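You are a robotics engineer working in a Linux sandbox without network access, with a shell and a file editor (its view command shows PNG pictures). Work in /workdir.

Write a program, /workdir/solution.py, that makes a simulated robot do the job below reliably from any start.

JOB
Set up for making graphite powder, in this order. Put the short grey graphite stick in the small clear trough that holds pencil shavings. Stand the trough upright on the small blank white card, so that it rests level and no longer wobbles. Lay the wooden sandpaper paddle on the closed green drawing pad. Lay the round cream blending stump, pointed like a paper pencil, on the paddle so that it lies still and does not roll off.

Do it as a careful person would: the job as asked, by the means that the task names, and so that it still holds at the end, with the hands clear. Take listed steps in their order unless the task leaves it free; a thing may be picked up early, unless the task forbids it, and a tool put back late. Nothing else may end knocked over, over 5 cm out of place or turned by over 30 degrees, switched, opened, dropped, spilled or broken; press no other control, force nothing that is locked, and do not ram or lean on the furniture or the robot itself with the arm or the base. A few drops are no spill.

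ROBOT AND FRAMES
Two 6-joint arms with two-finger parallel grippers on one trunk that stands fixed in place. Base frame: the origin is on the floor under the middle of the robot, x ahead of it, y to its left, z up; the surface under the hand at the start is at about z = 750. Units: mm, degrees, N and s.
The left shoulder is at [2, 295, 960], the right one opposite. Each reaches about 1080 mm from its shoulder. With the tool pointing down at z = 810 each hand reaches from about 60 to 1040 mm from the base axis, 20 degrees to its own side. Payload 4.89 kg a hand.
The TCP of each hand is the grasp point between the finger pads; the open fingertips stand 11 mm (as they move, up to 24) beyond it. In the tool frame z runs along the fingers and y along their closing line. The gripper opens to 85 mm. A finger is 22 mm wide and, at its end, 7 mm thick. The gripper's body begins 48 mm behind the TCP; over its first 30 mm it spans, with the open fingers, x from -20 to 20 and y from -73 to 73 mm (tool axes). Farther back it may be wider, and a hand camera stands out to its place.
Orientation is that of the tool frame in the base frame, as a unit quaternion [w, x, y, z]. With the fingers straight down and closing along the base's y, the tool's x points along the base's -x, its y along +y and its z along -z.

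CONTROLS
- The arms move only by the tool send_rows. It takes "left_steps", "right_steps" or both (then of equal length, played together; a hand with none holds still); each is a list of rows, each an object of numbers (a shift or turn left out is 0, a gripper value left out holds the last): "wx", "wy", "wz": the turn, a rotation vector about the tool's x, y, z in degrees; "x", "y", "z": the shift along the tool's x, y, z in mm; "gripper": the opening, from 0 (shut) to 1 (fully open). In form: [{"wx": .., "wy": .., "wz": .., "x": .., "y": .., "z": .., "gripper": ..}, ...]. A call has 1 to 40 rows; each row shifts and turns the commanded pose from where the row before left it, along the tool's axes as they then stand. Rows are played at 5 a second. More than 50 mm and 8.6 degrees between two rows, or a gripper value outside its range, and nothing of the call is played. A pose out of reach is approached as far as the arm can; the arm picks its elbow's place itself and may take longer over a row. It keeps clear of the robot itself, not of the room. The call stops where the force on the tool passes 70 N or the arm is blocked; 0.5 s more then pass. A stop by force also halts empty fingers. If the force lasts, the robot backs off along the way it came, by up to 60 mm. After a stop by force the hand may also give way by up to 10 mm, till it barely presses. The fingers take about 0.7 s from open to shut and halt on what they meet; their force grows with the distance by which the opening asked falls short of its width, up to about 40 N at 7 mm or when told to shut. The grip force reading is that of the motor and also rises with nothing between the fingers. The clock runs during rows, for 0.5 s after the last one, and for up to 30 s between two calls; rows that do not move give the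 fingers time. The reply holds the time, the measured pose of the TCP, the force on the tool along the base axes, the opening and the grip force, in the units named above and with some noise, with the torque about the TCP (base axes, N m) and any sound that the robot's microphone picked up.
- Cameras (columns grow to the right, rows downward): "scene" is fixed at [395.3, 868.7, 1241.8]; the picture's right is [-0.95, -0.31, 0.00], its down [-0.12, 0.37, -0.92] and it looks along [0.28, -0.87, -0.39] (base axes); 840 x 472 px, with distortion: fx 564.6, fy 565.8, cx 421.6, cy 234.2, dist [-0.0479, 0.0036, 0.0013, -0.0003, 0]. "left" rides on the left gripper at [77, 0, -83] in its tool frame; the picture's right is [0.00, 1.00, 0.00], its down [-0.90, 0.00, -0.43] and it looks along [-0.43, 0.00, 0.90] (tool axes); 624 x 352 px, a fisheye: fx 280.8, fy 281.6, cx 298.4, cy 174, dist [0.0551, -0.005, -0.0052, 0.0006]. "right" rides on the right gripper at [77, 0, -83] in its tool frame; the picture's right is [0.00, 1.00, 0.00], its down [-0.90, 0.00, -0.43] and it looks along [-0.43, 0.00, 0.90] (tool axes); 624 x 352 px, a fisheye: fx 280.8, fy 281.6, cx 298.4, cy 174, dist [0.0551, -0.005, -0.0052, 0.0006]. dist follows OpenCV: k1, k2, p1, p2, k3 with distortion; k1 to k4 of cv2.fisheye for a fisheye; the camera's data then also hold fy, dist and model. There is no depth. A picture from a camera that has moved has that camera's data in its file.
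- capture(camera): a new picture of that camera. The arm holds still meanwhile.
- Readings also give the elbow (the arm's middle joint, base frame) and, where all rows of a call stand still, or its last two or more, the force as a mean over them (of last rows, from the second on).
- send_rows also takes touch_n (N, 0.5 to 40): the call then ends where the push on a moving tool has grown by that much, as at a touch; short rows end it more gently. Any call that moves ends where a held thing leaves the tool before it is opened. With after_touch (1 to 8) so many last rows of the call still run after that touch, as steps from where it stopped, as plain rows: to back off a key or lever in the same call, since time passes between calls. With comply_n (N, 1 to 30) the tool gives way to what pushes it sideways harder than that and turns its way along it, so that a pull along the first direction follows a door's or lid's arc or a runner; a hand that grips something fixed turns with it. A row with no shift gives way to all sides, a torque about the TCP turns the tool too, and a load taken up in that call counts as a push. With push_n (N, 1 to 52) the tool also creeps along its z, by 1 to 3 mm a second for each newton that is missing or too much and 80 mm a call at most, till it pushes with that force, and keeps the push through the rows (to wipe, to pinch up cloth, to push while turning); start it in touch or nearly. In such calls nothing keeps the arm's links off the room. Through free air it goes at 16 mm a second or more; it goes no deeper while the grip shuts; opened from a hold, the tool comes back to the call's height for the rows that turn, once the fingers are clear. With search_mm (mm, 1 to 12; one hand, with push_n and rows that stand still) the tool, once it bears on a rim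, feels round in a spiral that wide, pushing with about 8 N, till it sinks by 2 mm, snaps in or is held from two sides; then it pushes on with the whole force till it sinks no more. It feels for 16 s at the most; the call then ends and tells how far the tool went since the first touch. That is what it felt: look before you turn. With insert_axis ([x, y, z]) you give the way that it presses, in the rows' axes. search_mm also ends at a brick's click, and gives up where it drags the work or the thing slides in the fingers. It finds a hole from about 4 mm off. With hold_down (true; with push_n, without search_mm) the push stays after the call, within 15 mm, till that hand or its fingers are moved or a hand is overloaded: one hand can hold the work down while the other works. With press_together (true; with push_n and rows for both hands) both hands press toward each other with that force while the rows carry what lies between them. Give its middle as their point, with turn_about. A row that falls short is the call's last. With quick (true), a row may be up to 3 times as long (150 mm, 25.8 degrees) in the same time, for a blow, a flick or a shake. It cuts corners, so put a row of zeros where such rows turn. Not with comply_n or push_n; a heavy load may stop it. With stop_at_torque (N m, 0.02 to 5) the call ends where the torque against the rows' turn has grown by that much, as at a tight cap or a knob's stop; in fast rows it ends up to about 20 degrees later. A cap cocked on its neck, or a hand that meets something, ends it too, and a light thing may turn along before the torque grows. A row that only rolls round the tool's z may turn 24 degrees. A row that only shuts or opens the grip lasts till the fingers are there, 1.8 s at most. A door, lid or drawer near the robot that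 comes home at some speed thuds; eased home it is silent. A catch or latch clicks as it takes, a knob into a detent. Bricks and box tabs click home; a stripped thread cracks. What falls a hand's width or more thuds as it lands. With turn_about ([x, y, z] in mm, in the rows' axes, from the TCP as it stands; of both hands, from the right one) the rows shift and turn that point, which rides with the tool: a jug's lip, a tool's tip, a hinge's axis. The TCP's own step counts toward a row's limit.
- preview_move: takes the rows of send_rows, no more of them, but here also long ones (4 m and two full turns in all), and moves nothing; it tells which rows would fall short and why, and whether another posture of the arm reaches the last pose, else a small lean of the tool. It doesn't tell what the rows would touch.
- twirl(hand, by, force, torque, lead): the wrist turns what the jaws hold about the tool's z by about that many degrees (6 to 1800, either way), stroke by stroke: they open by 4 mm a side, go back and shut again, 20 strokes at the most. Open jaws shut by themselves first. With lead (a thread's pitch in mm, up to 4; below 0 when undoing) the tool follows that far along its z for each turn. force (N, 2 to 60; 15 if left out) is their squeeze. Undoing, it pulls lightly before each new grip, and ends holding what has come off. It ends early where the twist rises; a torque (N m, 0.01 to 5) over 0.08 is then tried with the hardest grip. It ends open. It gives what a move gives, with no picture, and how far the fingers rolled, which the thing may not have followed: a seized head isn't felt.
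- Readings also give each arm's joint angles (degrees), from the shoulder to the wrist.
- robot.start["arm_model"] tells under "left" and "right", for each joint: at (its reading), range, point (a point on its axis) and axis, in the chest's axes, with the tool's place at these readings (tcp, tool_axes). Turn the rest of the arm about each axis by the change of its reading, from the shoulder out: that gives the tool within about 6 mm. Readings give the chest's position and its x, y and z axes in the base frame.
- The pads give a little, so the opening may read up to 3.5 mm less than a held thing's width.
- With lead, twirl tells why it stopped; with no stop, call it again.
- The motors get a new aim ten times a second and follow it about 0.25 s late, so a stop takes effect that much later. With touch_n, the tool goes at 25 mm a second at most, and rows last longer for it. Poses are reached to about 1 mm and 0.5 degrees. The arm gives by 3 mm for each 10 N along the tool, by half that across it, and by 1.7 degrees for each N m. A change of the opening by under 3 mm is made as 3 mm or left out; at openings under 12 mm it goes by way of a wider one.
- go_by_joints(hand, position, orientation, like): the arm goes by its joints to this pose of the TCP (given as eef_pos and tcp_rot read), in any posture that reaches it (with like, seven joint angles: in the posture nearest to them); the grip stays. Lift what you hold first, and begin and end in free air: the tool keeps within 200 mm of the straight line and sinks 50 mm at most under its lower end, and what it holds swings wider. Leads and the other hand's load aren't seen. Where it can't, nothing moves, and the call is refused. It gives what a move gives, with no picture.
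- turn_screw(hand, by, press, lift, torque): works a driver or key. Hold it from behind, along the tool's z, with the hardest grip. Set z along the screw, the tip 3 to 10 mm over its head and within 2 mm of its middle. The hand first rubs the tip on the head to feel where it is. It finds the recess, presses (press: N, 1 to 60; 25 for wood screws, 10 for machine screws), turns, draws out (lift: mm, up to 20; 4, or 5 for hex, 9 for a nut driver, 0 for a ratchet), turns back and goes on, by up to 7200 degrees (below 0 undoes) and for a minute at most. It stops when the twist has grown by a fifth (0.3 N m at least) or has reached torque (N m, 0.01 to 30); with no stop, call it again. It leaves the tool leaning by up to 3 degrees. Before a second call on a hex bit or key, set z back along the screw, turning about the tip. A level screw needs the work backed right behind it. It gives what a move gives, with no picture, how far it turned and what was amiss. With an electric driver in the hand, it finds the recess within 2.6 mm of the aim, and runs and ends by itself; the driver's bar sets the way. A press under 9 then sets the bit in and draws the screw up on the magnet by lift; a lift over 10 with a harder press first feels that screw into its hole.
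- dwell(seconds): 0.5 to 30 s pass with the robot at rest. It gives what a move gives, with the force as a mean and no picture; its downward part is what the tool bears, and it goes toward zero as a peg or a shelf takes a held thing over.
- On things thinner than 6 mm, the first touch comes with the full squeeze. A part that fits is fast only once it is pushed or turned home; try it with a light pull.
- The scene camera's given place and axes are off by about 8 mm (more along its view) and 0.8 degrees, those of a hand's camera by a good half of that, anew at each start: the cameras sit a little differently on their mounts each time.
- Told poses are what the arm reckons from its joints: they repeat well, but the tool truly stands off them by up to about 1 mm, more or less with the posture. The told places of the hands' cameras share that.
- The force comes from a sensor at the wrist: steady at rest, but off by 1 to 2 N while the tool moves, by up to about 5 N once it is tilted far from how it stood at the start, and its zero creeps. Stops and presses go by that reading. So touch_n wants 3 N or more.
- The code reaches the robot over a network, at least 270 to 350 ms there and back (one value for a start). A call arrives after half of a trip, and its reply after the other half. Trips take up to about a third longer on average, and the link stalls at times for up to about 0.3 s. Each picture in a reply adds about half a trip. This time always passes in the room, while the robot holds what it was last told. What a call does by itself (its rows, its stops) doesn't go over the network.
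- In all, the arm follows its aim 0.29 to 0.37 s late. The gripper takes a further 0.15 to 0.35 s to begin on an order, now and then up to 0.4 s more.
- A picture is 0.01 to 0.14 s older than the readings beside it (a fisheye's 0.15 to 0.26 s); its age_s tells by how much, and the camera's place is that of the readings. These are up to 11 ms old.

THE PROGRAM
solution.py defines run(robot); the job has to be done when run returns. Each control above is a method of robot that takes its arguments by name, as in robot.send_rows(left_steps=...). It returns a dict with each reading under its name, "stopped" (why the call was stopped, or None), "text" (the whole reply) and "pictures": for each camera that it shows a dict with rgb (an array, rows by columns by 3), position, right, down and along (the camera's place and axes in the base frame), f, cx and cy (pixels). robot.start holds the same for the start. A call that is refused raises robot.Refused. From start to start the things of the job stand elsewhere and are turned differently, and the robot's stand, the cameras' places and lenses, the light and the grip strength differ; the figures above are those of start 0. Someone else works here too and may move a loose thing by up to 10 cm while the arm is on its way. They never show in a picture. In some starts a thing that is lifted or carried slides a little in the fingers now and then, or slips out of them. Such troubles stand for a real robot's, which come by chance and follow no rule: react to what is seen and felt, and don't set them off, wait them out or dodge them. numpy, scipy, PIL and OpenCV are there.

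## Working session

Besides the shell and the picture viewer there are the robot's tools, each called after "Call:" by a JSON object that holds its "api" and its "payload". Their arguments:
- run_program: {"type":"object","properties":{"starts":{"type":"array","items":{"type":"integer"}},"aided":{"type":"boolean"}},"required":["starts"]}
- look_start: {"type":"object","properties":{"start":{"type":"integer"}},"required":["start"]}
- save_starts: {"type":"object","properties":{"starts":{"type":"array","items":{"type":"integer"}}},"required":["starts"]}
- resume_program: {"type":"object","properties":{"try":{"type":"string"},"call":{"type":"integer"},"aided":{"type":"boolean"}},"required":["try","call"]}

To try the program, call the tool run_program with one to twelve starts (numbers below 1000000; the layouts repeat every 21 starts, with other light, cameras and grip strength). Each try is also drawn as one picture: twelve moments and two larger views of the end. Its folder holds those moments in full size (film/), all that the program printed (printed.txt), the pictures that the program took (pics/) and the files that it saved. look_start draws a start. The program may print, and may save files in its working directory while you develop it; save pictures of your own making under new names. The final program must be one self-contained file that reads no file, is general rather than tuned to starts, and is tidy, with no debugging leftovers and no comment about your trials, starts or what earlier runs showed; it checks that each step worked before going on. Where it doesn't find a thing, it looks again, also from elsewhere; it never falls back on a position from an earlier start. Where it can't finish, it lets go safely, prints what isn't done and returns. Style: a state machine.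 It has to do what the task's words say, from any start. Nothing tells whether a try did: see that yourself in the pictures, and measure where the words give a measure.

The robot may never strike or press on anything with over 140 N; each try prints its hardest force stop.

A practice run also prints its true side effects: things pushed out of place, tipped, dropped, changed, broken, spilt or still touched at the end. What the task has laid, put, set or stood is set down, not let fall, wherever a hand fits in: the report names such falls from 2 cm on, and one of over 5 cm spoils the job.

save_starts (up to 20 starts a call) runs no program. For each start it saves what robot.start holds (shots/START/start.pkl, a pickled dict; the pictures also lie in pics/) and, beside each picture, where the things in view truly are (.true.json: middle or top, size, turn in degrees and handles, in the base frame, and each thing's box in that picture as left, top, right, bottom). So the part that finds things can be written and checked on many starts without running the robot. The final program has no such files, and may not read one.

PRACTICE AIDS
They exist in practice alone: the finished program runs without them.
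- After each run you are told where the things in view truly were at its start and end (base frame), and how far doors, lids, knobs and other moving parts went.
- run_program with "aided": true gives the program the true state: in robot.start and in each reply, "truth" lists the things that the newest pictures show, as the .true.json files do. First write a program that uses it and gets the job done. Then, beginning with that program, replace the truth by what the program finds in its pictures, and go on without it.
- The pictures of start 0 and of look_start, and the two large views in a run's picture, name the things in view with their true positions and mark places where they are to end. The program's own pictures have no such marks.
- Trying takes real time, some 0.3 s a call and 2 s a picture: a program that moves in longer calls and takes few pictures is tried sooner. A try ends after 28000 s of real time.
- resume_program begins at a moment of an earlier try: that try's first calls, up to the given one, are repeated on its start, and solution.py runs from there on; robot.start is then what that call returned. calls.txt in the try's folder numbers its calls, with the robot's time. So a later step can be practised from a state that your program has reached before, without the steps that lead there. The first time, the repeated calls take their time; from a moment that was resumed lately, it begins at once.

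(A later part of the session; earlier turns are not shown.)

Call:
{"api": "run_program", "payload": {"starts": [114,127,128,129,130,131,132,133], "aided": false}}

```text
start 114: the program ran to its end; ended at 301 s after 119 calls; force stops 0; side effects: none; picture: runs/045_start114/film.png
truly, at the start (base frame, mm): graphite stick middle [524.0, -320.0, 753.0], turned 13.0 degrees; shavings tray middle [643.0, -430.0, 769.0], turned -132.0 degrees; small mount board middle [507.0, -95.0, 751.0], turned 126.0 degrees; sandpaper lead pointer middle [671.0, -228.0, 754.0], turned -8.0 degrees; drawing pad middle [554.0, 168.0, 755.0], turned 31.0 degrees; blending stump middle [1004.0, 385.0, 755.0], turned 174.0 degrees; sharpener crank middle [675.0, -626.0, 830.0], turned to 90.0 degrees (shut 0.0, open 360.0); drawing pencil middle [857.0, 170.0, 754.0], turned 71.0 degrees; drawing pencil middle [848.0, 54.0, 753.0], turned -1.0 degrees; sketch sheet middle [875.0, 208.0, 750.0], its own corners [[726.0, 313.0, 750.0], [727.0, 103.0, 750.0], [1024.0, 103.0, 750.0], [1023.0, 313.0, 750.0]], 100% lying open; drawing pencil middle [853.0, 46.0, 753.0], turned -1.0 degrees; drawing pencil middle [855.0, 39.0, 753.0], turned -1.0 degrees; block eraser middle [800.0, -75.0, 756.0], turned 10.0 degrees; yellow artificial flower bunch middle [944.0, 70.0, 782.0], turned -90.0 degrees; blue artificial flower bunch middle [947.0, 58.0, 784.0], turned -90.0 degrees; paper slip middle [922.0, 95.0, 750.0], its own corners [[950.0, 101.0, 750.0], [893.0, 100.0, 750.0], [893.0, 90.0, 750.0], [950.0, 90.0, 750.0]], 100% lying open
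truly, at the end (base frame, mm): graphite stick middle [512.0, -98.0, 760.0], turned 21.0 degrees; shavings tray middle [505.0, -91.0, 771.0], turned -129.0 degrees; small mount board middle [507.0, -95.0, 751.0], turned 126.0 degrees; sandpaper lead pointer middle [555.0, 161.0, 764.0], turned -29.0 degrees; drawing pad middle [554.0, 168.0, 755.0], turned 31.0 degrees; blending stump middle [581.0, 146.0, 774.0], turned 151.0 degrees; sharpener crank middle [675.0, -626.0, 830.0], turned to 90.0 degrees (shut 0.0, open 360.0)
truly, parts that move: sharpener crank turns from 0 (shut) to 360 (open) degrees: 90 at the start, 90 to 90 on the way, 90 at the end; lamp switch turns from -9 (shut) to 9 (open) degrees: 9 at the start, 9 to 9 on the way, 9 at the end; lamp arm turns from 0 (shut) to -70 (open) degrees: -0 at the start, -0 to -0 on the way, -0 at the end; left desk drawer slides from 0 (shut) to 330 (open) mm: 0 at the start, 0 to 0 on the way, 0 at the end; right desk drawer slides from 0 (shut) to 330 (open) mm: 0 at the start, 0 to 0 on the way, 0 at the end; eraser button slides from 0 (shut) to 2 (open) mm: -0 at the start, -0 to -0 on the way, -0 at the end; eraser nib turns from 0 (shut) to 360 (open) degrees: -0 at the start, -0 to -0 on the way, -0 at the end; spray button slides from 0 (shut) to 6 (open) mm: -0 at the start, -0 to -0 on the way, -0 at the end
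Done: stick in the trough, trough on the card, paddle on the pad, stump on the paddle.

start 127: the program ran to its end; ended at 375 s after 142 calls; force stops 0; side effects: none; picture: runs/045_start127/film.png
truly, at the start (base frame, mm): graphite stick middle [651.0, -456.0, 753.0], turned -109.0 degrees; shavings tray middle [531.0, -334.0, 769.0], turned 60.0 degrees; small mount board middle [592.0, -129.0, 751.0], turned 28.0 degrees; sandpaper lead pointer middle [970.0, -260.0, 754.0], turned -85.0 degrees; drawing pad middle [530.0, 376.0, 755.0], turned 148.0 degrees; blending stump middle [866.0, 532.0, 755.0], turned -161.0 degrees; sharpener crank middle [625.0, -677.0, 830.0], turned to 90.0 degrees (shut 0.0, open 360.0); drawing pencil middle [807.0, 120.0, 754.0], turned 71.0 degrees; sketch sheet middle [825.0, 158.0, 750.0], its own corners [[676.0, 262.0, 750.0], [677.0, 52.0, 750.0], [974.0, 53.0, 750.0], [973.0, 263.0, 750.0]], 100% lying open; drawing pencil middle [798.0, 4.0, 753.0], turned -1.0 degrees; drawing pencil middle [803.0, -4.0, 753.0], turned -1.0 degrees; shading study middle [830.0, -445.0, 751.0], turned -2.0 degrees; drawing pencil middle [805.0, -12.0, 753.0], turned -1.0 degrees; yellow artificial flower bunch middle [894.0, 20.0, 782.0], turned -90.0 degrees; blue artificial flower bunch middle [897.0, 8.0, 784.0], turned -90.0 degrees; paper slip middle [872.0, 45.0, 750.0], its own corners [[900.0, 51.0, 750.0], [843.0, 50.0, 750.0], [843.0, 40.0, 750.0], [900.0, 40.0, 750.0]], 100% lying open
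truly, at the end (base frame, mm): graphite stick middle [588.0, -130.0, 760.0], turned -47.0 degrees; shavings tray middle [598.0, -128.0, 771.0], turned 103.0 degrees; small mount board middle [592.0, -129.0, 751.0], turned 28.0 degrees; sandpaper lead pointer middle [532.0, 382.0, 764.0], turned -92.0 degrees; drawing pad middle [530.0, 376.0, 755.0], turned 148.0 degrees; blending stump middle [529.0, 346.0, 774.0], turned -93.0 degrees; sharpener crank middle [625.0, -677.0, 830.0], turned to 90.0 degrees (shut 0.0, open 360.0); left desk drawer middle [600.0, 520.0, 654.0], slid to 0.0 (shut 0.0, open 330.0); sponge middle [650.0, 850.0, 766.0]
truly, parts that move: sharpener crank turns from 0 (shut) to 360 (open) degrees: 90 at the start, 90 to 90 on the way, 90 at the end; lamp arm turns from 0 (shut) to -70 (open) degrees: -0 at the start, -0 to -0 on the way, -0 at the end; lamp switch turns from -9 (shut) to 9 (open) degrees: 9 at the start, 9 to 9 on the way, 9 at the end; right desk drawer slides from 0 (shut) to 330 (open) mm: 0 at the start, 0 to 0 on the way, 0 at the end; left desk drawer slides from 0 (shut) to 330 (open) mm: 0 at the start, 0 to 0 on the way, 0 at the end; lamp head turns from 0 (shut) to 45 (open) degrees: -0 at the start, -0 to -0 on the way, -0 at the end; eraser button slides from 0 (shut) to 2 (open) mm: -0 at the start, -0 to -0 on the way, -0 at the end; eraser nib turns from 0 (shut) to 360 (open) degrees: -0 at the start, -0 to -0 on the way, -0 at the end
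Done: stick in the trough, trough on the card, paddle on the pad, stump on the paddle.

start 128: the program ran to its end; ended at 298 s after 116 calls; force stops 0; side effects: none; picture: runs/045_start128/film.png
truly, at the start (base frame, mm): graphite stick middle [485.0, -297.0, 753.0], turned -159.0 degrees; shavings tray middle [485.0, -398.0, 769.0], turned -47.0 degrees; small mount board middle [583.0, 80.0, 751.0], turned -87.0 degrees; sandpaper lead pointer middle [720.0, -372.0, 754.0], turned 112.0 degrees; drawing pad middle [519.0, 313.0, 755.0], turned 158.0 degrees; blending stump middle [999.0, 329.0, 755.0], turned 44.0 degrees; sharpener crank middle [675.0, -677.0, 830.0], turned to 90.0 degrees (shut 0.0, open 360.0); drawing pencil middle [848.0, 4.0, 753.0], turned -1.0 degrees; drawing pencil middle [853.0, -4.0, 753.0], turned -1.0 degrees; drawing pencil middle [855.0, -12.0, 753.0], turned -1.0 degrees; drawing pencil middle [857.0, 120.0, 754.0], turned 71.0 degrees; block eraser middle [800.0, -125.0, 756.0], turned 10.0 degrees
truly, at the end (base frame, mm): graphite stick middle [586.0, 87.0, 760.0], turned -150.0 degrees; shavings tray middle [583.0, 76.0, 771.0], turned -12.0 degrees; small mount board middle [583.0, 80.0, 751.0], turned -87.0 degrees; sandpaper lead pointer middle [519.0, 319.0, 764.0], turned 98.0 degrees; drawing pad middle [519.0, 313.0, 755.0], turned 158.0 degrees; blending stump middle [513.0, 350.0, 774.0], turned 98.0 degrees; sharpener crank middle [675.0, -677.0, 830.0], turned to 90.0 degrees (shut 0.0, open 360.0)
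truly, parts that move: sharpener crank turns from 0 (shut) to 360 (open) degrees: 90 at the start, 90 to 90 on the way, 90 at the end; left desk drawer slides from 0 (shut) to 330 (open) mm: 0 at the start, 0 to 0 on the way, 0 at the end; right desk drawer slides from 0 (shut) to 330 (open) mm: 0 at the start, 0 to 0 on the way, 0 at the end; lamp switch turns from -9 (shut) to 9 (open) degrees: 9 at the start, 9 to 9 on the way, 9 at the end; lamp arm turns from 0 (shut) to -70 (open) degrees: -0 at the start, -0 to -0 on the way, -0 at the end; lamp head turns from 0 (shut) to 45 (open) degrees: -0 at the start, -0 to -0 on the way, -0 at the end; eraser button slides from 0 (shut) to 2 (open) mm: -0 at the start, -0 to -0 on the way, -0 at the end; eraser nib turns from 0 (shut) to 360 (open) degrees: -0 at the start, -0 to -0 on the way, -0 at the end
Done: stick in the trough, trough on the card, paddle on the pad, stump on the paddle.

start 129: the program ran to its end; ended at 448 s after 172 calls; force stops 0; side effects: none; picture: runs/045_start129/film.png
truly, at the start (base frame, mm): graphite stick middle [697.0, -519.0, 753.0], turned -74.0 degrees; shavings tray middle [520.0, -410.0, 769.0], turned -114.0 degrees; small mount board middle [545.0, -30.0, 751.0], turned -158.0 degrees; sandpaper lead pointer middle [788.0, -302.0, 754.0], turned 25.0 degrees; drawing pad middle [556.0, 185.0, 755.0], turned -17.0 degrees; blending stump middle [900.0, 365.0, 755.0], turned -86.0 degrees; sharpener crank middle [675.0, -677.0, 830.0], turned to 90.0 degrees (shut 0.0, open 360.0); drawing pencil middle [857.0, 120.0, 754.0], turned 71.0 degrees; drawing pencil middle [848.0, 4.0, 753.0], turned -1.0 degrees; sketch sheet middle [875.0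, 158.0, 750.0], its own corners [[726.0, 262.0, 750.0], [727.0, 52.0, 750.0], [1024.0, 53.0, 750.0], [1023.0, 263.0, 750.0]], 100% lying open; drawing pencil middle [853.0, -4.0, 753.0], turned -1.0 degrees; drawing pencil middle [855.0, -12.0, 753.0], turned -1.0 degrees; yellow artificial flower bunch middle [944.0, 20.0, 782.0], turned -90.0 degrees; block eraser middle [800.0, -125.0, 756.0], turned 10.0 degrees; blue artificial flower bunch middle [947.0, 8.0, 784.0], turned -90.0 degrees; paper slip middle [922.0, 45.0, 750.0], its own corners [[950.0, 51.0, 750.0], [893.0, 50.0, 750.0], [893.0, 40.0, 750.0], [950.0, 40.0, 750.0]], 100% lying open
truly, at the end (base frame, mm): graphite stick middle [547.0, -29.0, 760.0], turned -51.0 degrees; shavings tray middle [540.0, -31.0, 771.0], turned -83.0 degrees; small mount board middle [545.0, -30.0, 751.0], turned -158.0 degrees; sandpaper lead pointer middle [556.0, 180.0, 764.0], turned 42.0 degrees; drawing pad middle [556.0, 185.0, 755.0], turned -17.0 degrees; blending stump middle [578.0, 203.0, 774.0], turned -137.0 degrees; sharpener crank middle [675.0, -677.0, 830.0], turned to 90.0 degrees (shut 0.0, open 360.0)
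truly, parts that move: sharpener crank turns from 0 (shut) to 360 (open) degrees: 90 at the start, 90 to 90 on the way, 90 at the end; left desk drawer slides from 0 (shut) to 330 (open) mm: 0 at the start, 0 to 0 on the way, 0 at the end; right desk drawer slides from 0 (shut) to 330 (open) mm: 0 at the start, 0 to 0 on the way, 0 at the end; lamp switch turns from -9 (shut) to 9 (open) degrees: 9 at the start, 9 to 9 on the way, 9 at the end; lamp head turns from 0 (shut) to 45 (open) degrees: -0 at the start, -0 to -0 on the way, -0 at the end; eraser button slides from 0 (shut) to 2 (open) mm: -0 at the start, -0 to -0 on the way, -0 at the end; eraser nib turns from 0 (shut) to 360 (open) degrees: -0 at the start, -0 to -0 on the way, -0 at the end; spray button slides from 0 (shut) to 6 (open) mm: -0 at the start, -0 to -0 on the way, -0 at the end
Done: stick in the trough, trough on the card, paddle on the pad, stump on the paddle.

start 130: the program ran to its end; ended at 359 s after 130 calls; force stops 0; side effects: none; picture: runs/045_start130/film.png
truly, at the start (base frame, mm): graphite stick middle [351.0, -207.0, 753.0], turned -111.0 degrees; shavings tray middle [276.0, -37.0, 769.0], turned 86.0 degrees; small mount board middle [440.0, -69.0, 751.0], turned 49.0 degrees; sandpaper lead pointer middle [800.0, -149.0, 754.0], turned 79.0 degrees; drawing pad middle [409.0, 136.0, 755.0], turned -80.0 degrees; blending stump middle [906.0, 256.0, 755.0], turned 97.0 degrees; drawing pencil middle [657.0, 170.0, 754.0], turned 71.0 degrees; eraser button middle [654.0, -147.0, 769.0], slid to -0.0 (shut 0.0, open 2.0); battery eraser middle [634.0, -144.0, 759.0], turned -6.0 degrees; sketch sheet middle [675.0, 208.0, 750.0], its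 own corners [[526.0, 312.0, 750.0], [527.0, 102.0, 750.0], [824.0, 103.0, 750.0], [823.0, 313.0, 750.0]], 100% lying open; shading study middle [680.0, -395.0, 751.0], turned -2.0 degrees; eraser nib middle [695.0, -151.0, 759.0], turned to -0.0 degrees (shut 0.0, open 360.0); drawing pencil middle [648.0, 54.0, 753.0], turned -1.0 degrees; drawing pencil middle [653.0, 46.0, 753.0], turned -1.0 degrees; block eraser middle [600.0, -75.0, 756.0], turned 10.0 degrees; drawing pencil middle [655.0, 38.0, 753.0], turned -1.0 degrees
truly, at the end (base frame, mm): graphite stick middle [436.0, -70.0, 760.0], turned -86.0 degrees; shavings tray middle [445.0, -64.0, 771.0], turned 125.0 degrees; small mount board middle [440.0, -69.0, 751.0], turned 49.0 degrees; sandpaper lead pointer middle [403.0, 136.0, 764.0], turned 163.0 degrees; drawing pad middle [409.0, 136.0, 755.0], turned -80.0 degrees; blending stump middle [370.0, 146.0, 774.0], turned 164.0 degrees; sharpener crank middle [475.0, -627.0, 830.0], turned to 90.0 degrees (shut 0.0, open 360.0); sponge middle [500.0, 900.0, 766.0]; blending brush middle [680.0, 500.0, 754.0], turned 0.0 degrees; ruler middle [670.0, 760.0, 751.0], turned -2.0 degrees
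truly, parts that move: eraser button slides from 0 (shut) to 2 (open) mm: -0 at the start, -0 to -0 on the way, -0 at the end; eraser nib turns from 0 (shut) to 360 (open) degrees: -0 at the start, -0 to -0 on the way, -0 at the end; lamp arm turns from 0 (shut) to -70 (open) degrees: -0 at the start, -0 to -0 on the way, -0 at the end; lamp switch turns from -9 (shut) to 9 (open) degrees: 9 at the start, 9 to 9 on the way, 9 at the end; lamp head turns from 0 (shut) to 45 (open) degrees: -0 at the start, -0 to -0 on the way, -0 at the end; sharpener crank turns from 0 (shut) to 360 (open) degrees: 90 at the start, 90 to 90 on the way, 90 at the end; spray button slides from 0 (shut) to 6 (open) mm: -0 at the start, -0 to -0 on the way, -0 at the end; right desk drawer slides from 0 (shut) to 330 (open) mm: 0 at the start, 0 to 0 on the way, 0 at the end
Done: stick in the trough, trough on the card, paddle on the pad, stump on the paddle.

start 131: the program ran to its end; ended at 300 s after 117 calls; force stops 0; side effects: none; picture: runs/045_start131/film.png
truly, at the start (base frame, mm): graphite stick middle [608.0, -322.0, 753.0], turned 136.0 degrees; shavings tray middle [419.0, -196.0, 769.0], turned -15.0 degrees; small mount board middle [490.0, -40.0, 751.0], turned 28.0 degrees; sandpaper lead pointer middle [679.0, -413.0, 754.0], turned -80.0 degrees; drawing pad middle [543.0, 235.0, 755.0], turned -66.0 degrees; blending stump middle [723.0, 508.0, 755.0], turned -19.0 degrees; battery eraser middle [784.0, -194.0, 759.0], turned -6.0 degrees; shading study middle [830.0, -445.0, 751.0], turned -2.0 degrees; sharpener crank middle [625.0, -676.0, 830.0], turned to 90.0 degrees (shut 0.0, open 360.0); block eraser middle [750.0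, -125.0, 756.0], turned 10.0 degrees; right desk drawer middle [600.0, -220.0, 654.0], slid to 0.0 (shut 0.0, open 330.0); drawing pencil middle [798.0, 4.0, 753.0], turned -1.0 degrees; kneaded eraser middle [865.0, -120.0, 756.0]; drawing pencil middle [803.0, -4.0, 753.0], turned -1.0 degrees; drawing pencil middle [807.0, 120.0, 754.0], turned 71.0 degrees; drawing pencil middle [805.0, -11.0, 753.0], turned -1.0 degrees
truly, at the end (base frame, mm): graphite stick middle [496.0, -37.0, 760.0], turned 104.0 degrees; shavings tray middle [487.0, -43.0, 771.0], turned -47.0 degrees; small mount board middle [490.0, -40.0, 751.0], turned 28.0 degrees; sandpaper lead pointer middle [536.0, 233.0, 764.0], turned -126.0 degrees; drawing pad middle [543.0, 235.0, 755.0], turned -66.0 degrees; blending stump middle [521.0, 207.0, 774.0], turned 55.0 degrees; sharpener crank middle [625.0, -676.0, 830.0], turned to 90.0 degrees (shut 0.0, open 360.0)
truly, parts that move: sharpener crank turns from 0 (shut) to 360 (open) degrees: 90 at the start, 90 to 90 on the way, 90 at the end; right desk drawer slides from 0 (shut) to 330 (open) mm: 0 at the start, 0 to 0 on the way, 0 at the end; lamp switch turns from -9 (shut) to 9 (open) degrees: 9 at the start, 9 to 9 on the way, 9 at the end; lamp head turns from 0 (shut) to 45 (open) degrees: -0 at the start, -0 to -0 on the way, -0 at the end; spray button slides from 0 (shut) to 6 (open) mm: -0 at the start, -0 to -0 on the way, -0 at the end; eraser button slides from 0 (shut) to 2 (open) mm: -0 at the start, -0 to -0 on the way, -0 at the end; eraser nib turns from 0 (shut) to 360 (open) degrees: -0 at the start, -0 to -0 on the way, -0 at the end
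Done: stick in the trough, trough on the card, paddle on the pad, stump on the paddle.

start 132: the program ran to its end; ended at 283 s after 115 calls; force stops 0; side effects: none; picture: runs/045_start132/film.png
truly, at the start (base frame, mm): graphite stick middle [496.0, -302.0, 753.0], turned -90.0 degrees; shavings tray middle [427.0, -122.0, 769.0], turned 91.0 degrees; small mount board middle [592.0, 60.0, 751.0], turned -59.0 degrees; sandpaper lead pointer middle [685.0, -232.0, 754.0], turned 84.0 degrees; drawing pad middle [465.0, 317.0, 755.0], turned 161.0 degrees; blending stump middle [696.0, 378.0, 755.0], turned -15.0 degrees; sketch sheet middle [825.0, 208.0, 750.0], its own corners [[676.0, 312.0, 750.0], [677.0, 102.0, 750.0], [974.0, 103.0, 750.0], [973.0, 313.0, 750.0]], 100% lying open; drawing pencil middle [807.0, 170.0, 754.0], turned 71.0 degrees; blending brush middle [830.0, 500.0, 754.0], turned 0.0 degrees; drawing pencil middle [798.0, 54.0, 753.0], turned -1.0 degrees; drawing pencil middle [803.0, 46.0, 753.0], turned -1.0 degrees; battery eraser middle [784.0, -144.0, 759.0], turned -6.0 degrees; eraser button middle [804.0, -147.0, 769.0], slid to -0.0 (shut 0.0, open 2.0); drawing pencil middle [805.0, 38.0, 753.0], turned -1.0 degrees; paper slip middle [872.0, 95.0, 750.0], its own corners [[900.0, 101.0, 750.0], [843.0, 100.0, 750.0], [843.0, 90.0, 750.0], [900.0, 90.0, 750.0]], 100% lying open; yellow artificial flower bunch middle [894.0, 70.0, 782.0], turned -90.0 degrees
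truly, at the end (base frame, mm): graphite stick middle [587.0, 63.0, 760.0], turned -132.0 degrees; shavings tray middle [597.0, 56.0, 771.0], turned 45.0 degrees; small mount board middle [592.0, 60.0, 751.0], turned -59.0 degrees; sandpaper lead pointer middle [469.0, 323.0, 764.0], turned 41.0 degrees; drawing pad middle [465.0, 317.0, 755.0], turned 161.0 degrees; blending stump middle [492.0, 345.0, 774.0], turned 42.0 degrees; sharpener crank middle [625.0, -627.0, 830.0], turned to 90.0 degrees (shut 0.0, open 360.0); left desk drawer middle [600.0, 570.0, 654.0], slid to 0.0 (shut 0.0, open 330.0)
truly, parts that move: eraser button slides from 0 (shut) to 2 (open) mm: -0 at the start, -0 to -0 on the way, -0 at the end; lamp switch turns from -9 (shut) to 9 (open) degrees: 9 at the start, 9 to 9 on the way, 9 at the end; right desk drawer slides from 0 (shut) to 330 (open) mm: 0 at the start, 0 to 0 on the way, 0 at the end; left desk drawer slides from 0 (shut) to 330 (open) mm: 0 at the start, 0 to 0 on the way, 0 at the end; lamp head turns from 0 (shut) to 45 (open) degrees: -0 at the start, -0 to -0 on the way, -0 at the end; sharpener crank turns from 0 (shut) to 360 (open) degrees: 90 at the start, 90 to 90 on the way, 90 at the end; spray button slides from 0 (shut) to 6 (open) mm: -0 at the start, -0 to -0 on the way, -0 at the end; eraser nib turns from 0 (shut) to 360 (open) degrees: -0 at the start, -0 to -0 on the way, -0 at the end
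Done: stick in the trough, trough on the card, paddle on the pad, stump on the paddle.

start 133: the program ran to its end; ended at 345 s after 132 calls; force stops 0; side effects: none; picture: runs/045_start133/film.png
truly, at the start (base frame, mm): graphite stick middle [484.0, -456.0, 753.0], turned 25.0 degrees; shavings tray middle [588.0, -327.0, 769.0], turned -77.0 degrees; small mount board middle [522.0, -167.0, 751.0], turned 135.0 degrees; sandpaper lead pointer middle [747.0, -338.0, 754.0], turned -178.0 degrees; drawing pad middle [520.0, 297.0, 755.0], turned -177.0 degrees; blending stump middle [841.0, 339.0, 755.0], turned 176.0 degrees; sharpener crank middle [625.0, -677.0, 830.0], turned to 90.0 degrees (shut 0.0, open 360.0); shading study middle [830.0, -445.0, 751.0], turned -2.0 degrees; battery eraser middle [783.0, -194.0, 759.0], turned -6.0 degrees; drawing pencil middle [807.0, 120.0, 754.0], turned 71.0 degrees; eraser nib middle [845.0, -201.0, 759.0], turned to -0.0 degrees (shut 0.0, open 360.0); drawing pencil middle [798.0, 4.0, 753.0], turned -1.0 degrees; block eraser middle [750.0, -125.0, 756.0], turned 10.0 degrees; drawing pencil middle [803.0, -4.0, 753.0], turned -1.0 degrees; drawing pencil middle [805.0, -12.0, 753.0], turned -1.0 degrees; sketch sheet middle [825.0, 158.0, 750.0], its own corners [[676.0, 262.0, 750.0], [677.0, 52.0, 750.0], [974.0, 53.0, 750.0], [973.0, 263.0, 750.0]], 100% lying open
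truly, at the end (base frame, mm): graphite stick middle [527.0, -170.0, 760.0], turned 29.0 degrees; shavings tray middle [518.0, -165.0, 771.0], turned -120.0 degrees; small mount board middle [522.0, -167.0, 751.0], turned 135.0 degrees; sandpaper lead pointer middle [520.0, 305.0, 764.0], turned -117.0 degrees; drawing pad middle [520.0, 297.0, 755.0], turned -177.0 degrees; blending stump middle [508.0, 282.0, 774.0], turned 62.0 degrees; sharpener crank middle [625.0, -677.0, 830.0], turned to 90.0 degrees (shut 0.0, open 360.0)
truly, parts that move: sharpener crank turns from 0 (shut) to 360 (open) degrees: 90 at the start, 90 to 90 on the way, 90 at the end; eraser nib turns from 0 (shut) to 360 (open) degrees: -0 at the start, -0 to -0 on the way, -0 at the end; lamp switch turns from -9 (shut) to 9 (open) degrees: 9 at the start, 9 to 9 on the way, 9 at the end; eraser button slides from 0 (shut) to 2 (open) mm: -0 at the start, -0 to -0 on the way, -0 at the end; spray button slides from 0 (shut) to 6 (open) mm: -0 at the start, -0 to -0 on the way, -0 at the end
Done: stick in the trough, trough on the card, paddle on the pad, stump on the paddle.
```

Call:
{"api": "run_program", "payload": {"starts": [134,135,136,137,138,139,140], "aided": false}}

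```text
start 134: the program ran to its end; ended at 344 s after 131 calls; force stops 0; side effects: none; picture: runs/046_start134/film.png
truly, at the start (base frame, mm): graphite stick middle [669.0, -123.0, 753.0], turned -177.0 degrees; shavings tray middle [489.0, -226.0, 769.0], turned -179.0 degrees; small mount board middle [541.0, -74.0, 751.0], turned -95.0 degrees; sandpaper lead pointer middle [737.0, -275.0, 754.0], turned -180.0 degrees; drawing pad middle [510.0, 203.0, 755.0], turned 103.0 degrees; blending stump middle [789.0, 461.0, 755.0], turned -168.0 degrees; sharpener crank middle [625.0, -627.0, 830.0], turned to 90.0 degrees (shut 0.0, open 360.0); shading study middle [830.0, -395.0, 751.0], turned -2.0 degrees; battery eraser middle [784.0, -144.0, 759.0], turned -6.0 degrees; eraser button middle [804.0, -147.0, 769.0], slid to -0.0 (shut 0.0, open 2.0); drawing pencil middle [798.0, 54.0, 753.0], turned -1.0 degrees; drawing pencil middle [807.0, 170.0, 754.0], turned 71.0 degrees; drawing pencil middle [803.0, 46.0, 753.0], turned -1.0 degrees; drawing pencil middle [805.0, 38.0, 753.0], turned -1.0 degrees; block eraser middle [750.0, -75.0, 756.0], turned 10.0 degrees; eraser nib middle [845.0, -151.0, 759.0], turned to -0.0 degrees (shut 0.0, open 360.0)
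truly, at the end (base frame, mm): graphite stick middle [542.0, -80.0, 760.0], turned 178.0 degrees; shavings tray middle [542.0, -68.0, 771.0], turned 175.0 degrees; small mount board middle [541.0, -74.0, 751.0], turned -95.0 degrees; sandpaper lead pointer middle [517.0, 205.0, 764.0], turned -137.0 degrees; drawing pad middle [510.0, 203.0, 755.0], turned 103.0 degrees; blending stump middle [494.0, 181.0, 774.0], turned -136.0 degrees; sharpener crank middle [625.0, -627.0, 830.0], turned to 90.0 degrees (shut 0.0, open 360.0)
truly, parts that move: sharpener crank turns from 0 (shut) to 360 (open) degrees: 90 at the start, 90 to 90 on the way, 90 at the end; eraser button slides from 0 (shut) to 2 (open) mm: -0 at the start, -0 to -0 on the way, -0 at the end; eraser nib turns from 0 (shut) to 360 (open) degrees: -0 at the start, -0 to -0 on the way, -0 at the end; lamp switch turns from -9 (shut) to 9 (open) degrees: 9 at the start, 9 to 9 on the way, 9 at the end; spray button slides from 0 (shut) to 6 (open) mm: -0 at the start, -0 to -0 on the way, -0 at the end
Done: stick in the trough, trough on the card, paddle on the pad, stump on the paddle.

start 135: the program ran to its end; ended at 302 s after 118 calls; force stops 0; side effects: none; picture: runs/046_start135/film.png
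truly, at the start (base frame, mm): graphite stick middle [524.0, -320.0, 753.0], turned 13.0 degrees; shavings tray middle [643.0, -430.0, 769.0], turned -132.0 degrees; small mount board middle [507.0, -95.0, 751.0], turned 126.0 degrees; sandpaper lead pointer middle [671.0, -228.0, 754.0], turned -8.0 degrees; drawing pad middle [554.0, 168.0, 755.0], turned 31.0 degrees; blending stump middle [1004.0, 385.0, 755.0], turned 174.0 degrees; drawing pencil middle [848.0, 54.0, 753.0], turned -1.0 degrees; drawing pencil middle [853.0, 46.0, 753.0], turned -1.0 degrees; drawing pencil middle [855.0, 39.0, 753.0], turned -1.0 degrees; block eraser middle [800.0, -75.0, 756.0], turned 10.0 degrees; drawing pencil middle [857.0, 170.0, 754.0], turned 71.0 degrees; blue artificial flower bunch middle [947.0, 58.0, 784.0], turned -90.0 degrees; yellow artificial flower bunch middle [944.0, 70.0, 782.0], turned -90.0 degrees; sketch sheet middle [875.0, 208.0, 750.0], its own corners [[726.0, 313.0, 750.0], [727.0, 103.0, 750.0], [1024.0, 103.0, 750.0], [1023.0, 313.0, 750.0]], 100% lying open; battery eraser middle [834.0, -144.0, 759.0], turned -6.0 degrees; paper slip middle [922.0, 95.0, 750.0], its own corners [[950.0, 101.0, 750.0], [893.0, 100.0, 750.0], [893.0, 90.0, 750.0], [950.0, 90.0, 750.0]], 100% lying open
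truly, at the end (base frame, mm): graphite stick middle [514.0, -98.0, 760.0], turned 20.0 degrees; shavings tray middle [505.0, -92.0, 771.0], turned -128.0 degrees; small mount board middle [507.0, -95.0, 751.0], turned 126.0 degrees; sandpaper lead pointer middle [559.0, 163.0, 764.0], turned -29.0 degrees; drawing pad middle [554.0, 168.0, 755.0], turned 31.0 degrees; blending stump middle [582.0, 150.0, 774.0], turned 150.0 degrees; sharpener crank middle [675.0, -626.0, 830.0], turned to 90.0 degrees (shut 0.0, open 360.0)
truly, parts that move: left desk drawer slides from 0 (shut) to 330 (open) mm: 0 at the start, 0 to 0 on the way, 0 at the end; right desk drawer slides from 0 (shut) to 330 (open) mm: 0 at the start, 0 to 0 on the way, 0 at the end; lamp switch turns from -9 (shut) to 9 (open) degrees: 9 at the start, 9 to 9 on the way, 9 at the end; lamp arm turns from 0 (shut) to -70 (open) degrees: -0 at the start, -0 to -0 on the way, -0 at the end; sharpener crank turns from 0 (shut) to 360 (open) degrees: 90 at the start, 90 to 90 on the way, 90 at the end; eraser button slides from 0 (shut) to 2 (open) mm: -0 at the start, -0 to -0 on the way, -0 at the end; eraser nib turns from 0 (shut) to 360 (open) degrees: -0 at the start, -0 to -0 on the way, -0 at the end; spray button slides from 0 (shut) to 6 (open) mm: -0 at the start, -0 to -0 on the way, -0 at the end
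Done: stick in the trough, trough on the card, paddle on the pad, stump on the paddle.

start 136: the program ran to its end; ended at 310 s after 119 calls; force stops 0; side effects: none; picture: runs/046_start136/film.png
truly, at the start (base frame, mm): graphite stick middle [559.0, -276.0, 753.0], turned -58.0 degrees; shavings tray middle [454.0, -110.0, 769.0], turned 50.0 degrees; small mount board middle [601.0, -148.0, 751.0], turned 62.0 degrees; sandpaper lead pointer middle [908.0, -291.0, 754.0], turned 2.0 degrees; drawing pad middle [524.0, 141.0, 755.0], turned 173.0 degrees; blending stump middle [632.0, 357.0, 755.0], turned -9.0 degrees; sharpener crank middle [625.0, -627.0, 830.0], turned to 90.0 degrees (shut 0.0, open 360.0); shading study middle [830.0, -395.0, 751.0], turned -2.0 degrees; drawing pencil middle [807.0, 170.0, 754.0], turned 71.0 degrees; drawing pencil middle [798.0, 54.0, 753.0], turned -1.0 degrees; battery eraser middle [784.0, -144.0, 759.0], turned -6.0 degrees; drawing pencil middle [803.0, 46.0, 753.0], turned -1.0 degrees; drawing pencil middle [805.0, 38.0, 753.0], turned -1.0 degrees
truly, at the end (base frame, mm): graphite stick middle [601.0, -144.0, 760.0], turned -164.0 degrees; shavings tray middle [600.0, -153.0, 771.0], turned -13.0 degrees; small mount board middle [601.0, -148.0, 751.0], turned 62.0 degrees; sandpaper lead pointer middle [526.0, 146.0, 764.0], turned -67.0 degrees; drawing pad middle [524.0, 141.0, 755.0], turned 173.0 degrees; blending stump middle [535.0, 114.0, 774.0], turned -68.0 degrees; sharpener crank middle [625.0, -627.0, 830.0], turned to 90.0 degrees (shut 0.0, open 360.0); left desk drawer middle [600.0, 570.0, 654.0], slid to 0.0 (shut 0.0, open 330.0)
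truly, parts that move: sharpener crank turns from 0 (shut) to 360 (open) degrees: 90 at the start, 90 to 90 on the way, 90 at the end; lamp arm turns from 0 (shut) to -70 (open) degrees: -0 at the start, -0 to -0 on the way, -0 at the end; lamp switch turns from -9 (shut) to 9 (open) degrees: 9 at the start, 9 to 9 on the way, 9 at the end; right desk drawer slides from 0 (shut) to 330 (open) mm: 0 at the start, 0 to 0 on the way, 0 at the end; left desk drawer slides from 0 (shut) to 330 (open) mm: 0 at the start, 0 to 0 on the way, 0 at the end; lamp head turns from 0 (shut) to 45 (open) degrees: -0 at the start, -0 to -0 on the way, -0 at the end; spray button slides from 0 (shut) to 6 (open) mm: -0 at the start, -0 to -0 on the way, -0 at the end; eraser button slides from 0 (shut) to 2 (open) mm: -0 at the start, -0 to -0 on the way, -0 at the end
Done: stick in the trough, trough on the card, paddle on the pad, stump on the paddle.

start 137: the program ran to its end; ended at 352 s after 132 calls; force stops 0; side effects: none; picture: runs/046_start137/film.png
truly, at the start (base frame, mm): graphite stick middle [435.0, -359.0, 753.0], turned 2.0 degrees; shavings tray middle [673.0, -361.0, 769.0], turned 159.0 degrees; small mount board middle [447.0, -26.0, 751.0], turned 3.0 degrees; sandpaper lead pointer middle [830.0, -263.0, 754.0], turned 4.0 degrees; drawing pad middle [565.0, 364.0, 755.0], turned 96.0 degrees; blending stump middle [872.0, 344.0, 755.0], turned 29.0 degrees; sharpener crank middle [625.0, -677.0, 830.0], turned to 90.0 degrees (shut 0.0, open 360.0); shading study middle [830.0, -445.0, 751.0], turned -2.0 degrees; battery eraser middle [783.0, -194.0, 759.0], turned -6.0 degrees; drawing pencil middle [807.0, 120.0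, 754.0], turned 71.0 degrees; eraser button middle [804.0, -197.0, 769.0], slid to -0.0 (shut 0.0, open 2.0); drawing pencil middle [798.0, 4.0, 753.0], turned -1.0 degrees; drawing pencil middle [803.0, -4.0, 753.0], turned -1.0 degrees; drawing pencil middle [805.0, -12.0, 753.0], turned -1.0 degrees; sketch sheet middle [825.0, 158.0, 750.0], its own corners [[676.0, 262.0, 750.0], [677.0, 52.0, 750.0], [974.0, 53.0, 750.0], [973.0, 263.0, 750.0]], 100% lying open; block eraser middle [750.0, -125.0, 756.0], turned 10.0 degrees
truly, at the end (base frame, mm): graphite stick middle [440.0, -28.0, 760.0], turned -73.0 degrees; shavings tray middle [451.0, -25.0, 771.0], turned 109.0 degrees; small mount board middle [447.0, -26.0, 751.0], turned 3.0 degrees; sandpaper lead pointer middle [572.0, 364.0, 764.0], turned 36.0 degrees; drawing pad middle [565.0, 364.0, 755.0], turned 96.0 degrees; blending stump middle [597.0, 385.0, 774.0], turned 37.0 degrees; sharpener crank middle [625.0, -677.0, 830.0], turned to 90.0 degrees (shut 0.0, open 360.0); left desk drawer middle [600.0, 520.0, 654.0], slid to 0.0 (shut 0.0, open 330.0); sponge middle [650.0, 850.0, 766.0]
truly, parts that move: sharpener crank turns from 0 (shut) to 360 (open) degrees: 90 at the start, 90 to 90 on the way, 90 at the end; eraser button slides from 0 (shut) to 2 (open) mm: -0 at the start, -0 to -0 on the way, -0 at the end; lamp arm turns from 0 (shut) to -70 (open) degrees: -0 at the start, -0 to -0 on the way, -0 at the end; lamp switch turns from -9 (shut) to 9 (open) degrees: 9 at the start, 9 to 9 on the way, 9 at the end; right desk drawer slides from 0 (shut) to 330 (open) mm: 0 at the start, 0 to 0 on the way, 0 at the end; left desk drawer slides from 0 (shut) to 330 (open) mm: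 0 at the start, 0 to 0 on the way, 0 at the end; lamp head turns from 0 (shut) to 45 (open) degrees: -0 at the start, -0 to -0 on the way, -0 at the end; eraser nib turns from 0 (shut) to 360 (open) degrees: -0 at the start, -0 to -0 on the way, -0 at the end
Done: stick in the trough, trough on the card, paddle on the pad, stump on the paddle.

start 138: the program ran to its end; ended at 299 s after 117 calls; force stops 0; side effects: none; picture: runs/046_start138/film.png
truly, at the start (base frame, mm): graphite stick middle [558.0, -305.0, 753.0], turned 81.0 degrees; shavings tray middle [653.0, -242.0, 769.0], turned 178.0 degrees; small mount board middle [527.0, -149.0, 751.0], turned -113.0 degrees; sandpaper lead pointer middle [722.0, -59.0, 754.0], turned -92.0 degrees; drawing pad middle [550.0, 243.0, 755.0], turned -159.0 degrees; blending stump middle [966.0, 585.0, 755.0], turned 11.0 degrees; battery eraser middle [834.0, -144.0, 759.0], turned -6.0 degrees; block eraser middle [800.0, -75.0, 756.0], turned 10.0 degrees; right desk drawer middle [650.0, -170.0, 654.0], slid to 0.0 (shut 0.0, open 330.0); shading study middle [880.0, -395.0, 751.0], turned -2.0 degrees
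truly, at the end (base frame, mm): graphite stick middle [529.0, -156.0, 760.0], turned 22.0 degrees; shavings tray middle [528.0, -144.0, 771.0], turned 172.0 degrees; small mount board middle [527.0, -149.0, 751.0], turned -113.0 degrees; sandpaper lead pointer middle [548.0, 248.0, 764.0], turned -98.0 degrees; drawing pad middle [550.0, 243.0, 755.0], turned -159.0 degrees; blending stump middle [545.0, 218.0, 774.0], turned 81.0 degrees; sharpener crank middle [675.0, -627.0, 830.0], turned to 90.0 degrees (shut 0.0, open 360.0)
truly, parts that move: right desk drawer slides from 0 (shut) to 330 (open) mm: 0 at the start, 0 to 0 on the way, 0 at the end; left desk drawer slides from 0 (shut) to 330 (open) mm: 0 at the start, 0 to 0 on the way, 0 at the end; lamp switch turns from -9 (shut) to 9 (open) degrees: 9 at the start, 9 to 9 on the way, 9 at the end; lamp arm turns from 0 (shut) to -70 (open) degrees: -0 at the start, -0 to -0 on the way, -0 at the end; sharpener crank turns from 0 (shut) to 360 (open) degrees: 90 at the start, 90 to 90 on the way, 90 at the end; eraser button slides from 0 (shut) to 2 (open) mm: -0 at the start, -0 to -0 on the way, -0 at the end; eraser nib turns from 0 (shut) to 360 (open) degrees: -0 at the start, -0 to -0 on the way, -0 at the end; spray button slides from 0 (shut) to 6 (open) mm: -0 at the start, -0 to -0 on the way, -0 at the end
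Done: stick in the trough, trough on the card, paddle on the pad, stump on the paddle.

start 139: the program ran to its end; ended at 317 s after 119 calls; force stops 0; side effects: none; picture: runs/046_start139/film.png
truly, at the start (base frame, mm): graphite stick middle [475.0, -467.0, 753.0], turned 32.0 degrees; shavings tray middle [512.0, -129.0, 769.0], turned -170.0 degrees; small mount board middle [655.0, -14.0, 751.0], turned 166.0 degrees; sandpaper lead pointer middle [646.0, -270.0, 754.0], turned -132.0 degrees; drawing pad middle [545.0, 329.0, 755.0], turned 145.0 degrees; blending stump middle [855.0, 404.0, 755.0], turned 111.0 degrees; drawing pencil middle [857.0, 170.0, 754.0], turned 71.0 degrees; sketch sheet middle [875.0, 208.0, 750.0], its own corners [[726.0, 313.0, 750.0], [727.0, 103.0, 750.0], [1024.0, 103.0, 750.0], [1023.0, 313.0, 750.0]], 100% lying open; drawing pencil middle [848.0, 54.0, 753.0], turned -1.0 degrees; drawing pencil middle [853.0, 46.0, 753.0], turned -1.0 degrees; drawing pencil middle [855.0, 39.0, 753.0], turned -1.0 degrees; paper slip middle [922.0, 95.0, 750.0], its own corners [[950.0, 101.0, 750.0], [893.0, 100.0, 750.0], [893.0, 90.0, 750.0], [950.0, 90.0, 750.0]], 100% lying open; blue artificial flower bunch middle [947.0, 58.0, 784.0], turned -90.0 degrees; red artificial flower bunch middle [961.0, 76.0, 783.0], turned -90.0 degrees; blending brush middle [880.0, 500.0, 754.0], turned 0.0 degrees; pink artificial flower bunch middle [971.0, 65.0, 784.0], turned -90.0 degrees
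truly, at the end (base frame, mm): graphite stick middle [661.0, -15.0, 760.0], turned 77.0 degrees; shavings tray middle [652.0, -11.0, 771.0], turned -119.0 degrees; small mount board middle [655.0, -14.0, 751.0], turned 166.0 degrees; sandpaper lead pointer middle [549.0, 333.0, 764.0], turned -94.0 degrees; drawing pad middle [545.0, 329.0, 755.0], turned 145.0 degrees; blending stump middle [544.0, 303.0, 774.0], turned 86.0 degrees; sharpener crank middle [675.0, -626.0, 830.0], turned to 90.0 degrees (shut 0.0, open 360.0)
truly, parts that move: left desk drawer slides from 0 (shut) to 330 (open) mm: 0 at the start, 0 to 0 on the way, 0 at the end; right desk drawer slides from 0 (shut) to 330 (open) mm: 0 at the start, 0 to 0 on the way, 0 at the end; lamp switch turns from -9 (shut) to 9 (open) degrees: 9 at the start, 9 to 9 on the way, 9 at the end; lamp arm turns from 0 (shut) to -70 (open) degrees: -0 at the start, -0 to -0 on the way, -0 at the end; sharpener crank turns from 0 (shut) to 360 (open) degrees: 90 at the start, 90 to 90 on the way, 90 at the end; eraser button slides from 0 (shut) to 2 (open) mm: -0 at the start, -0 to -0 on the way, -0 at the end; eraser nib turns from 0 (shut) to 360 (open) degrees: -0 at the start, -0 to -0 on the way, -0 at the end; spray button slides from 0 (shut) to 6 (open) mm: -0 at the start, -0 to -0 on the way, -0 at the end
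Done: stick in the trough, trough on the card, paddle on the pad, stump on the paddle.

start 140: the program ran to its end; ended at 299 s after 115 calls; force stops 0; side effects: none; picture: runs/046_start140/film.png
truly, at the start (base frame, mm): graphite stick middle [689.0, -59.0, 753.0], turned -21.0 degrees; shavings tray middle [548.0, -182.0, 769.0], turned -162.0 degrees; small mount board middle [554.0, 6.0, 751.0], turned 34.0 degrees; sandpaper lead pointer middle [780.0, -223.0, 754.0], turned 8.0 degrees; drawing pad middle [531.0, 220.0, 755.0], turned -13.0 degrees; blending stump middle [730.0, 465.0, 755.0], turned -32.0 degrees; sharpener crank middle [675.0, -577.0, 830.0], turned to 90.0 degrees (shut 0.0, open 360.0); drawing pencil middle [857.0, 220.0, 754.0], turned 71.0 degrees; shading study middle [880.0, -345.0, 751.0], turned -2.0 degrees; sketch sheet middle [875.0, 258.0, 750.0], its own corners [[726.0, 362.0, 750.0], [727.0, 152.0, 750.0], [1024.0, 153.0, 750.0], [1023.0, 363.0, 750.0]], 100% lying open; drawing pencil middle [848.0, 104.0, 753.0], turned -1.0 degrees; drawing pencil middle [853.0, 96.0, 753.0], turned -1.0 degrees; drawing pencil middle [855.0, 88.0, 753.0], turned -1.0 degrees; yellow artificial flower bunch middle [944.0, 120.0, 782.0], turned -90.0 degrees; paper slip middle [922.0, 145.0, 750.0], its own corners [[950.0, 151.0, 750.0], [893.0, 150.0, 750.0], [893.0, 140.0, 750.0], [950.0, 140.0, 750.0]], 100% lying open; blue artificial flower bunch middle [947.0, 108.0, 784.0], turned -90.0 degrees
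truly, at the end (base frame, mm): graphite stick middle [552.0, 1.0, 760.0], turned -38.0 degrees; shavings tray middle [559.0, 9.0, 771.0], turned 139.0 degrees; small mount board middle [554.0, 6.0, 751.0], turned 34.0 degrees; sandpaper lead pointer middle [532.0, 214.0, 764.0], turned -74.0 degrees; drawing pad middle [531.0, 220.0, 755.0], turned -13.0 degrees; blending stump middle [540.0, 183.0, 774.0], turned -74.0 degrees; sharpener crank middle [675.0, -577.0, 830.0], turned to 90.0 degrees (shut 0.0, open 360.0)
truly, parts that move: sharpener crank turns from 0 (shut) to 360 (open) degrees: 90 at the start, 90 to 90 on the way, 90 at the end; right desk drawer slides from 0 (shut) to 330 (open) mm: 0 at the start, 0 to 0 on the way, 0 at the end; left desk drawer slides from 0 (shut) to 330 (open) mm: 0 at the start, 0 to 0 on the way, 0 at the end; spray button slides from 0 (shut) to 6 (open) mm: -0 at the start, -0 to -0 on the way, -0 at the end; eraser button slides from 0 (shut) to 2 (open) mm: -0 at the start, -0 to -0 on the way, -0 at the end; eraser nib turns from 0 (shut) to 360 (open) degrees: -0 at the start, -0 to -0 on the way, -0 at the end
Done: stick in the trough, trough on the card, paddle on the pad, stump on the paddle.
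```

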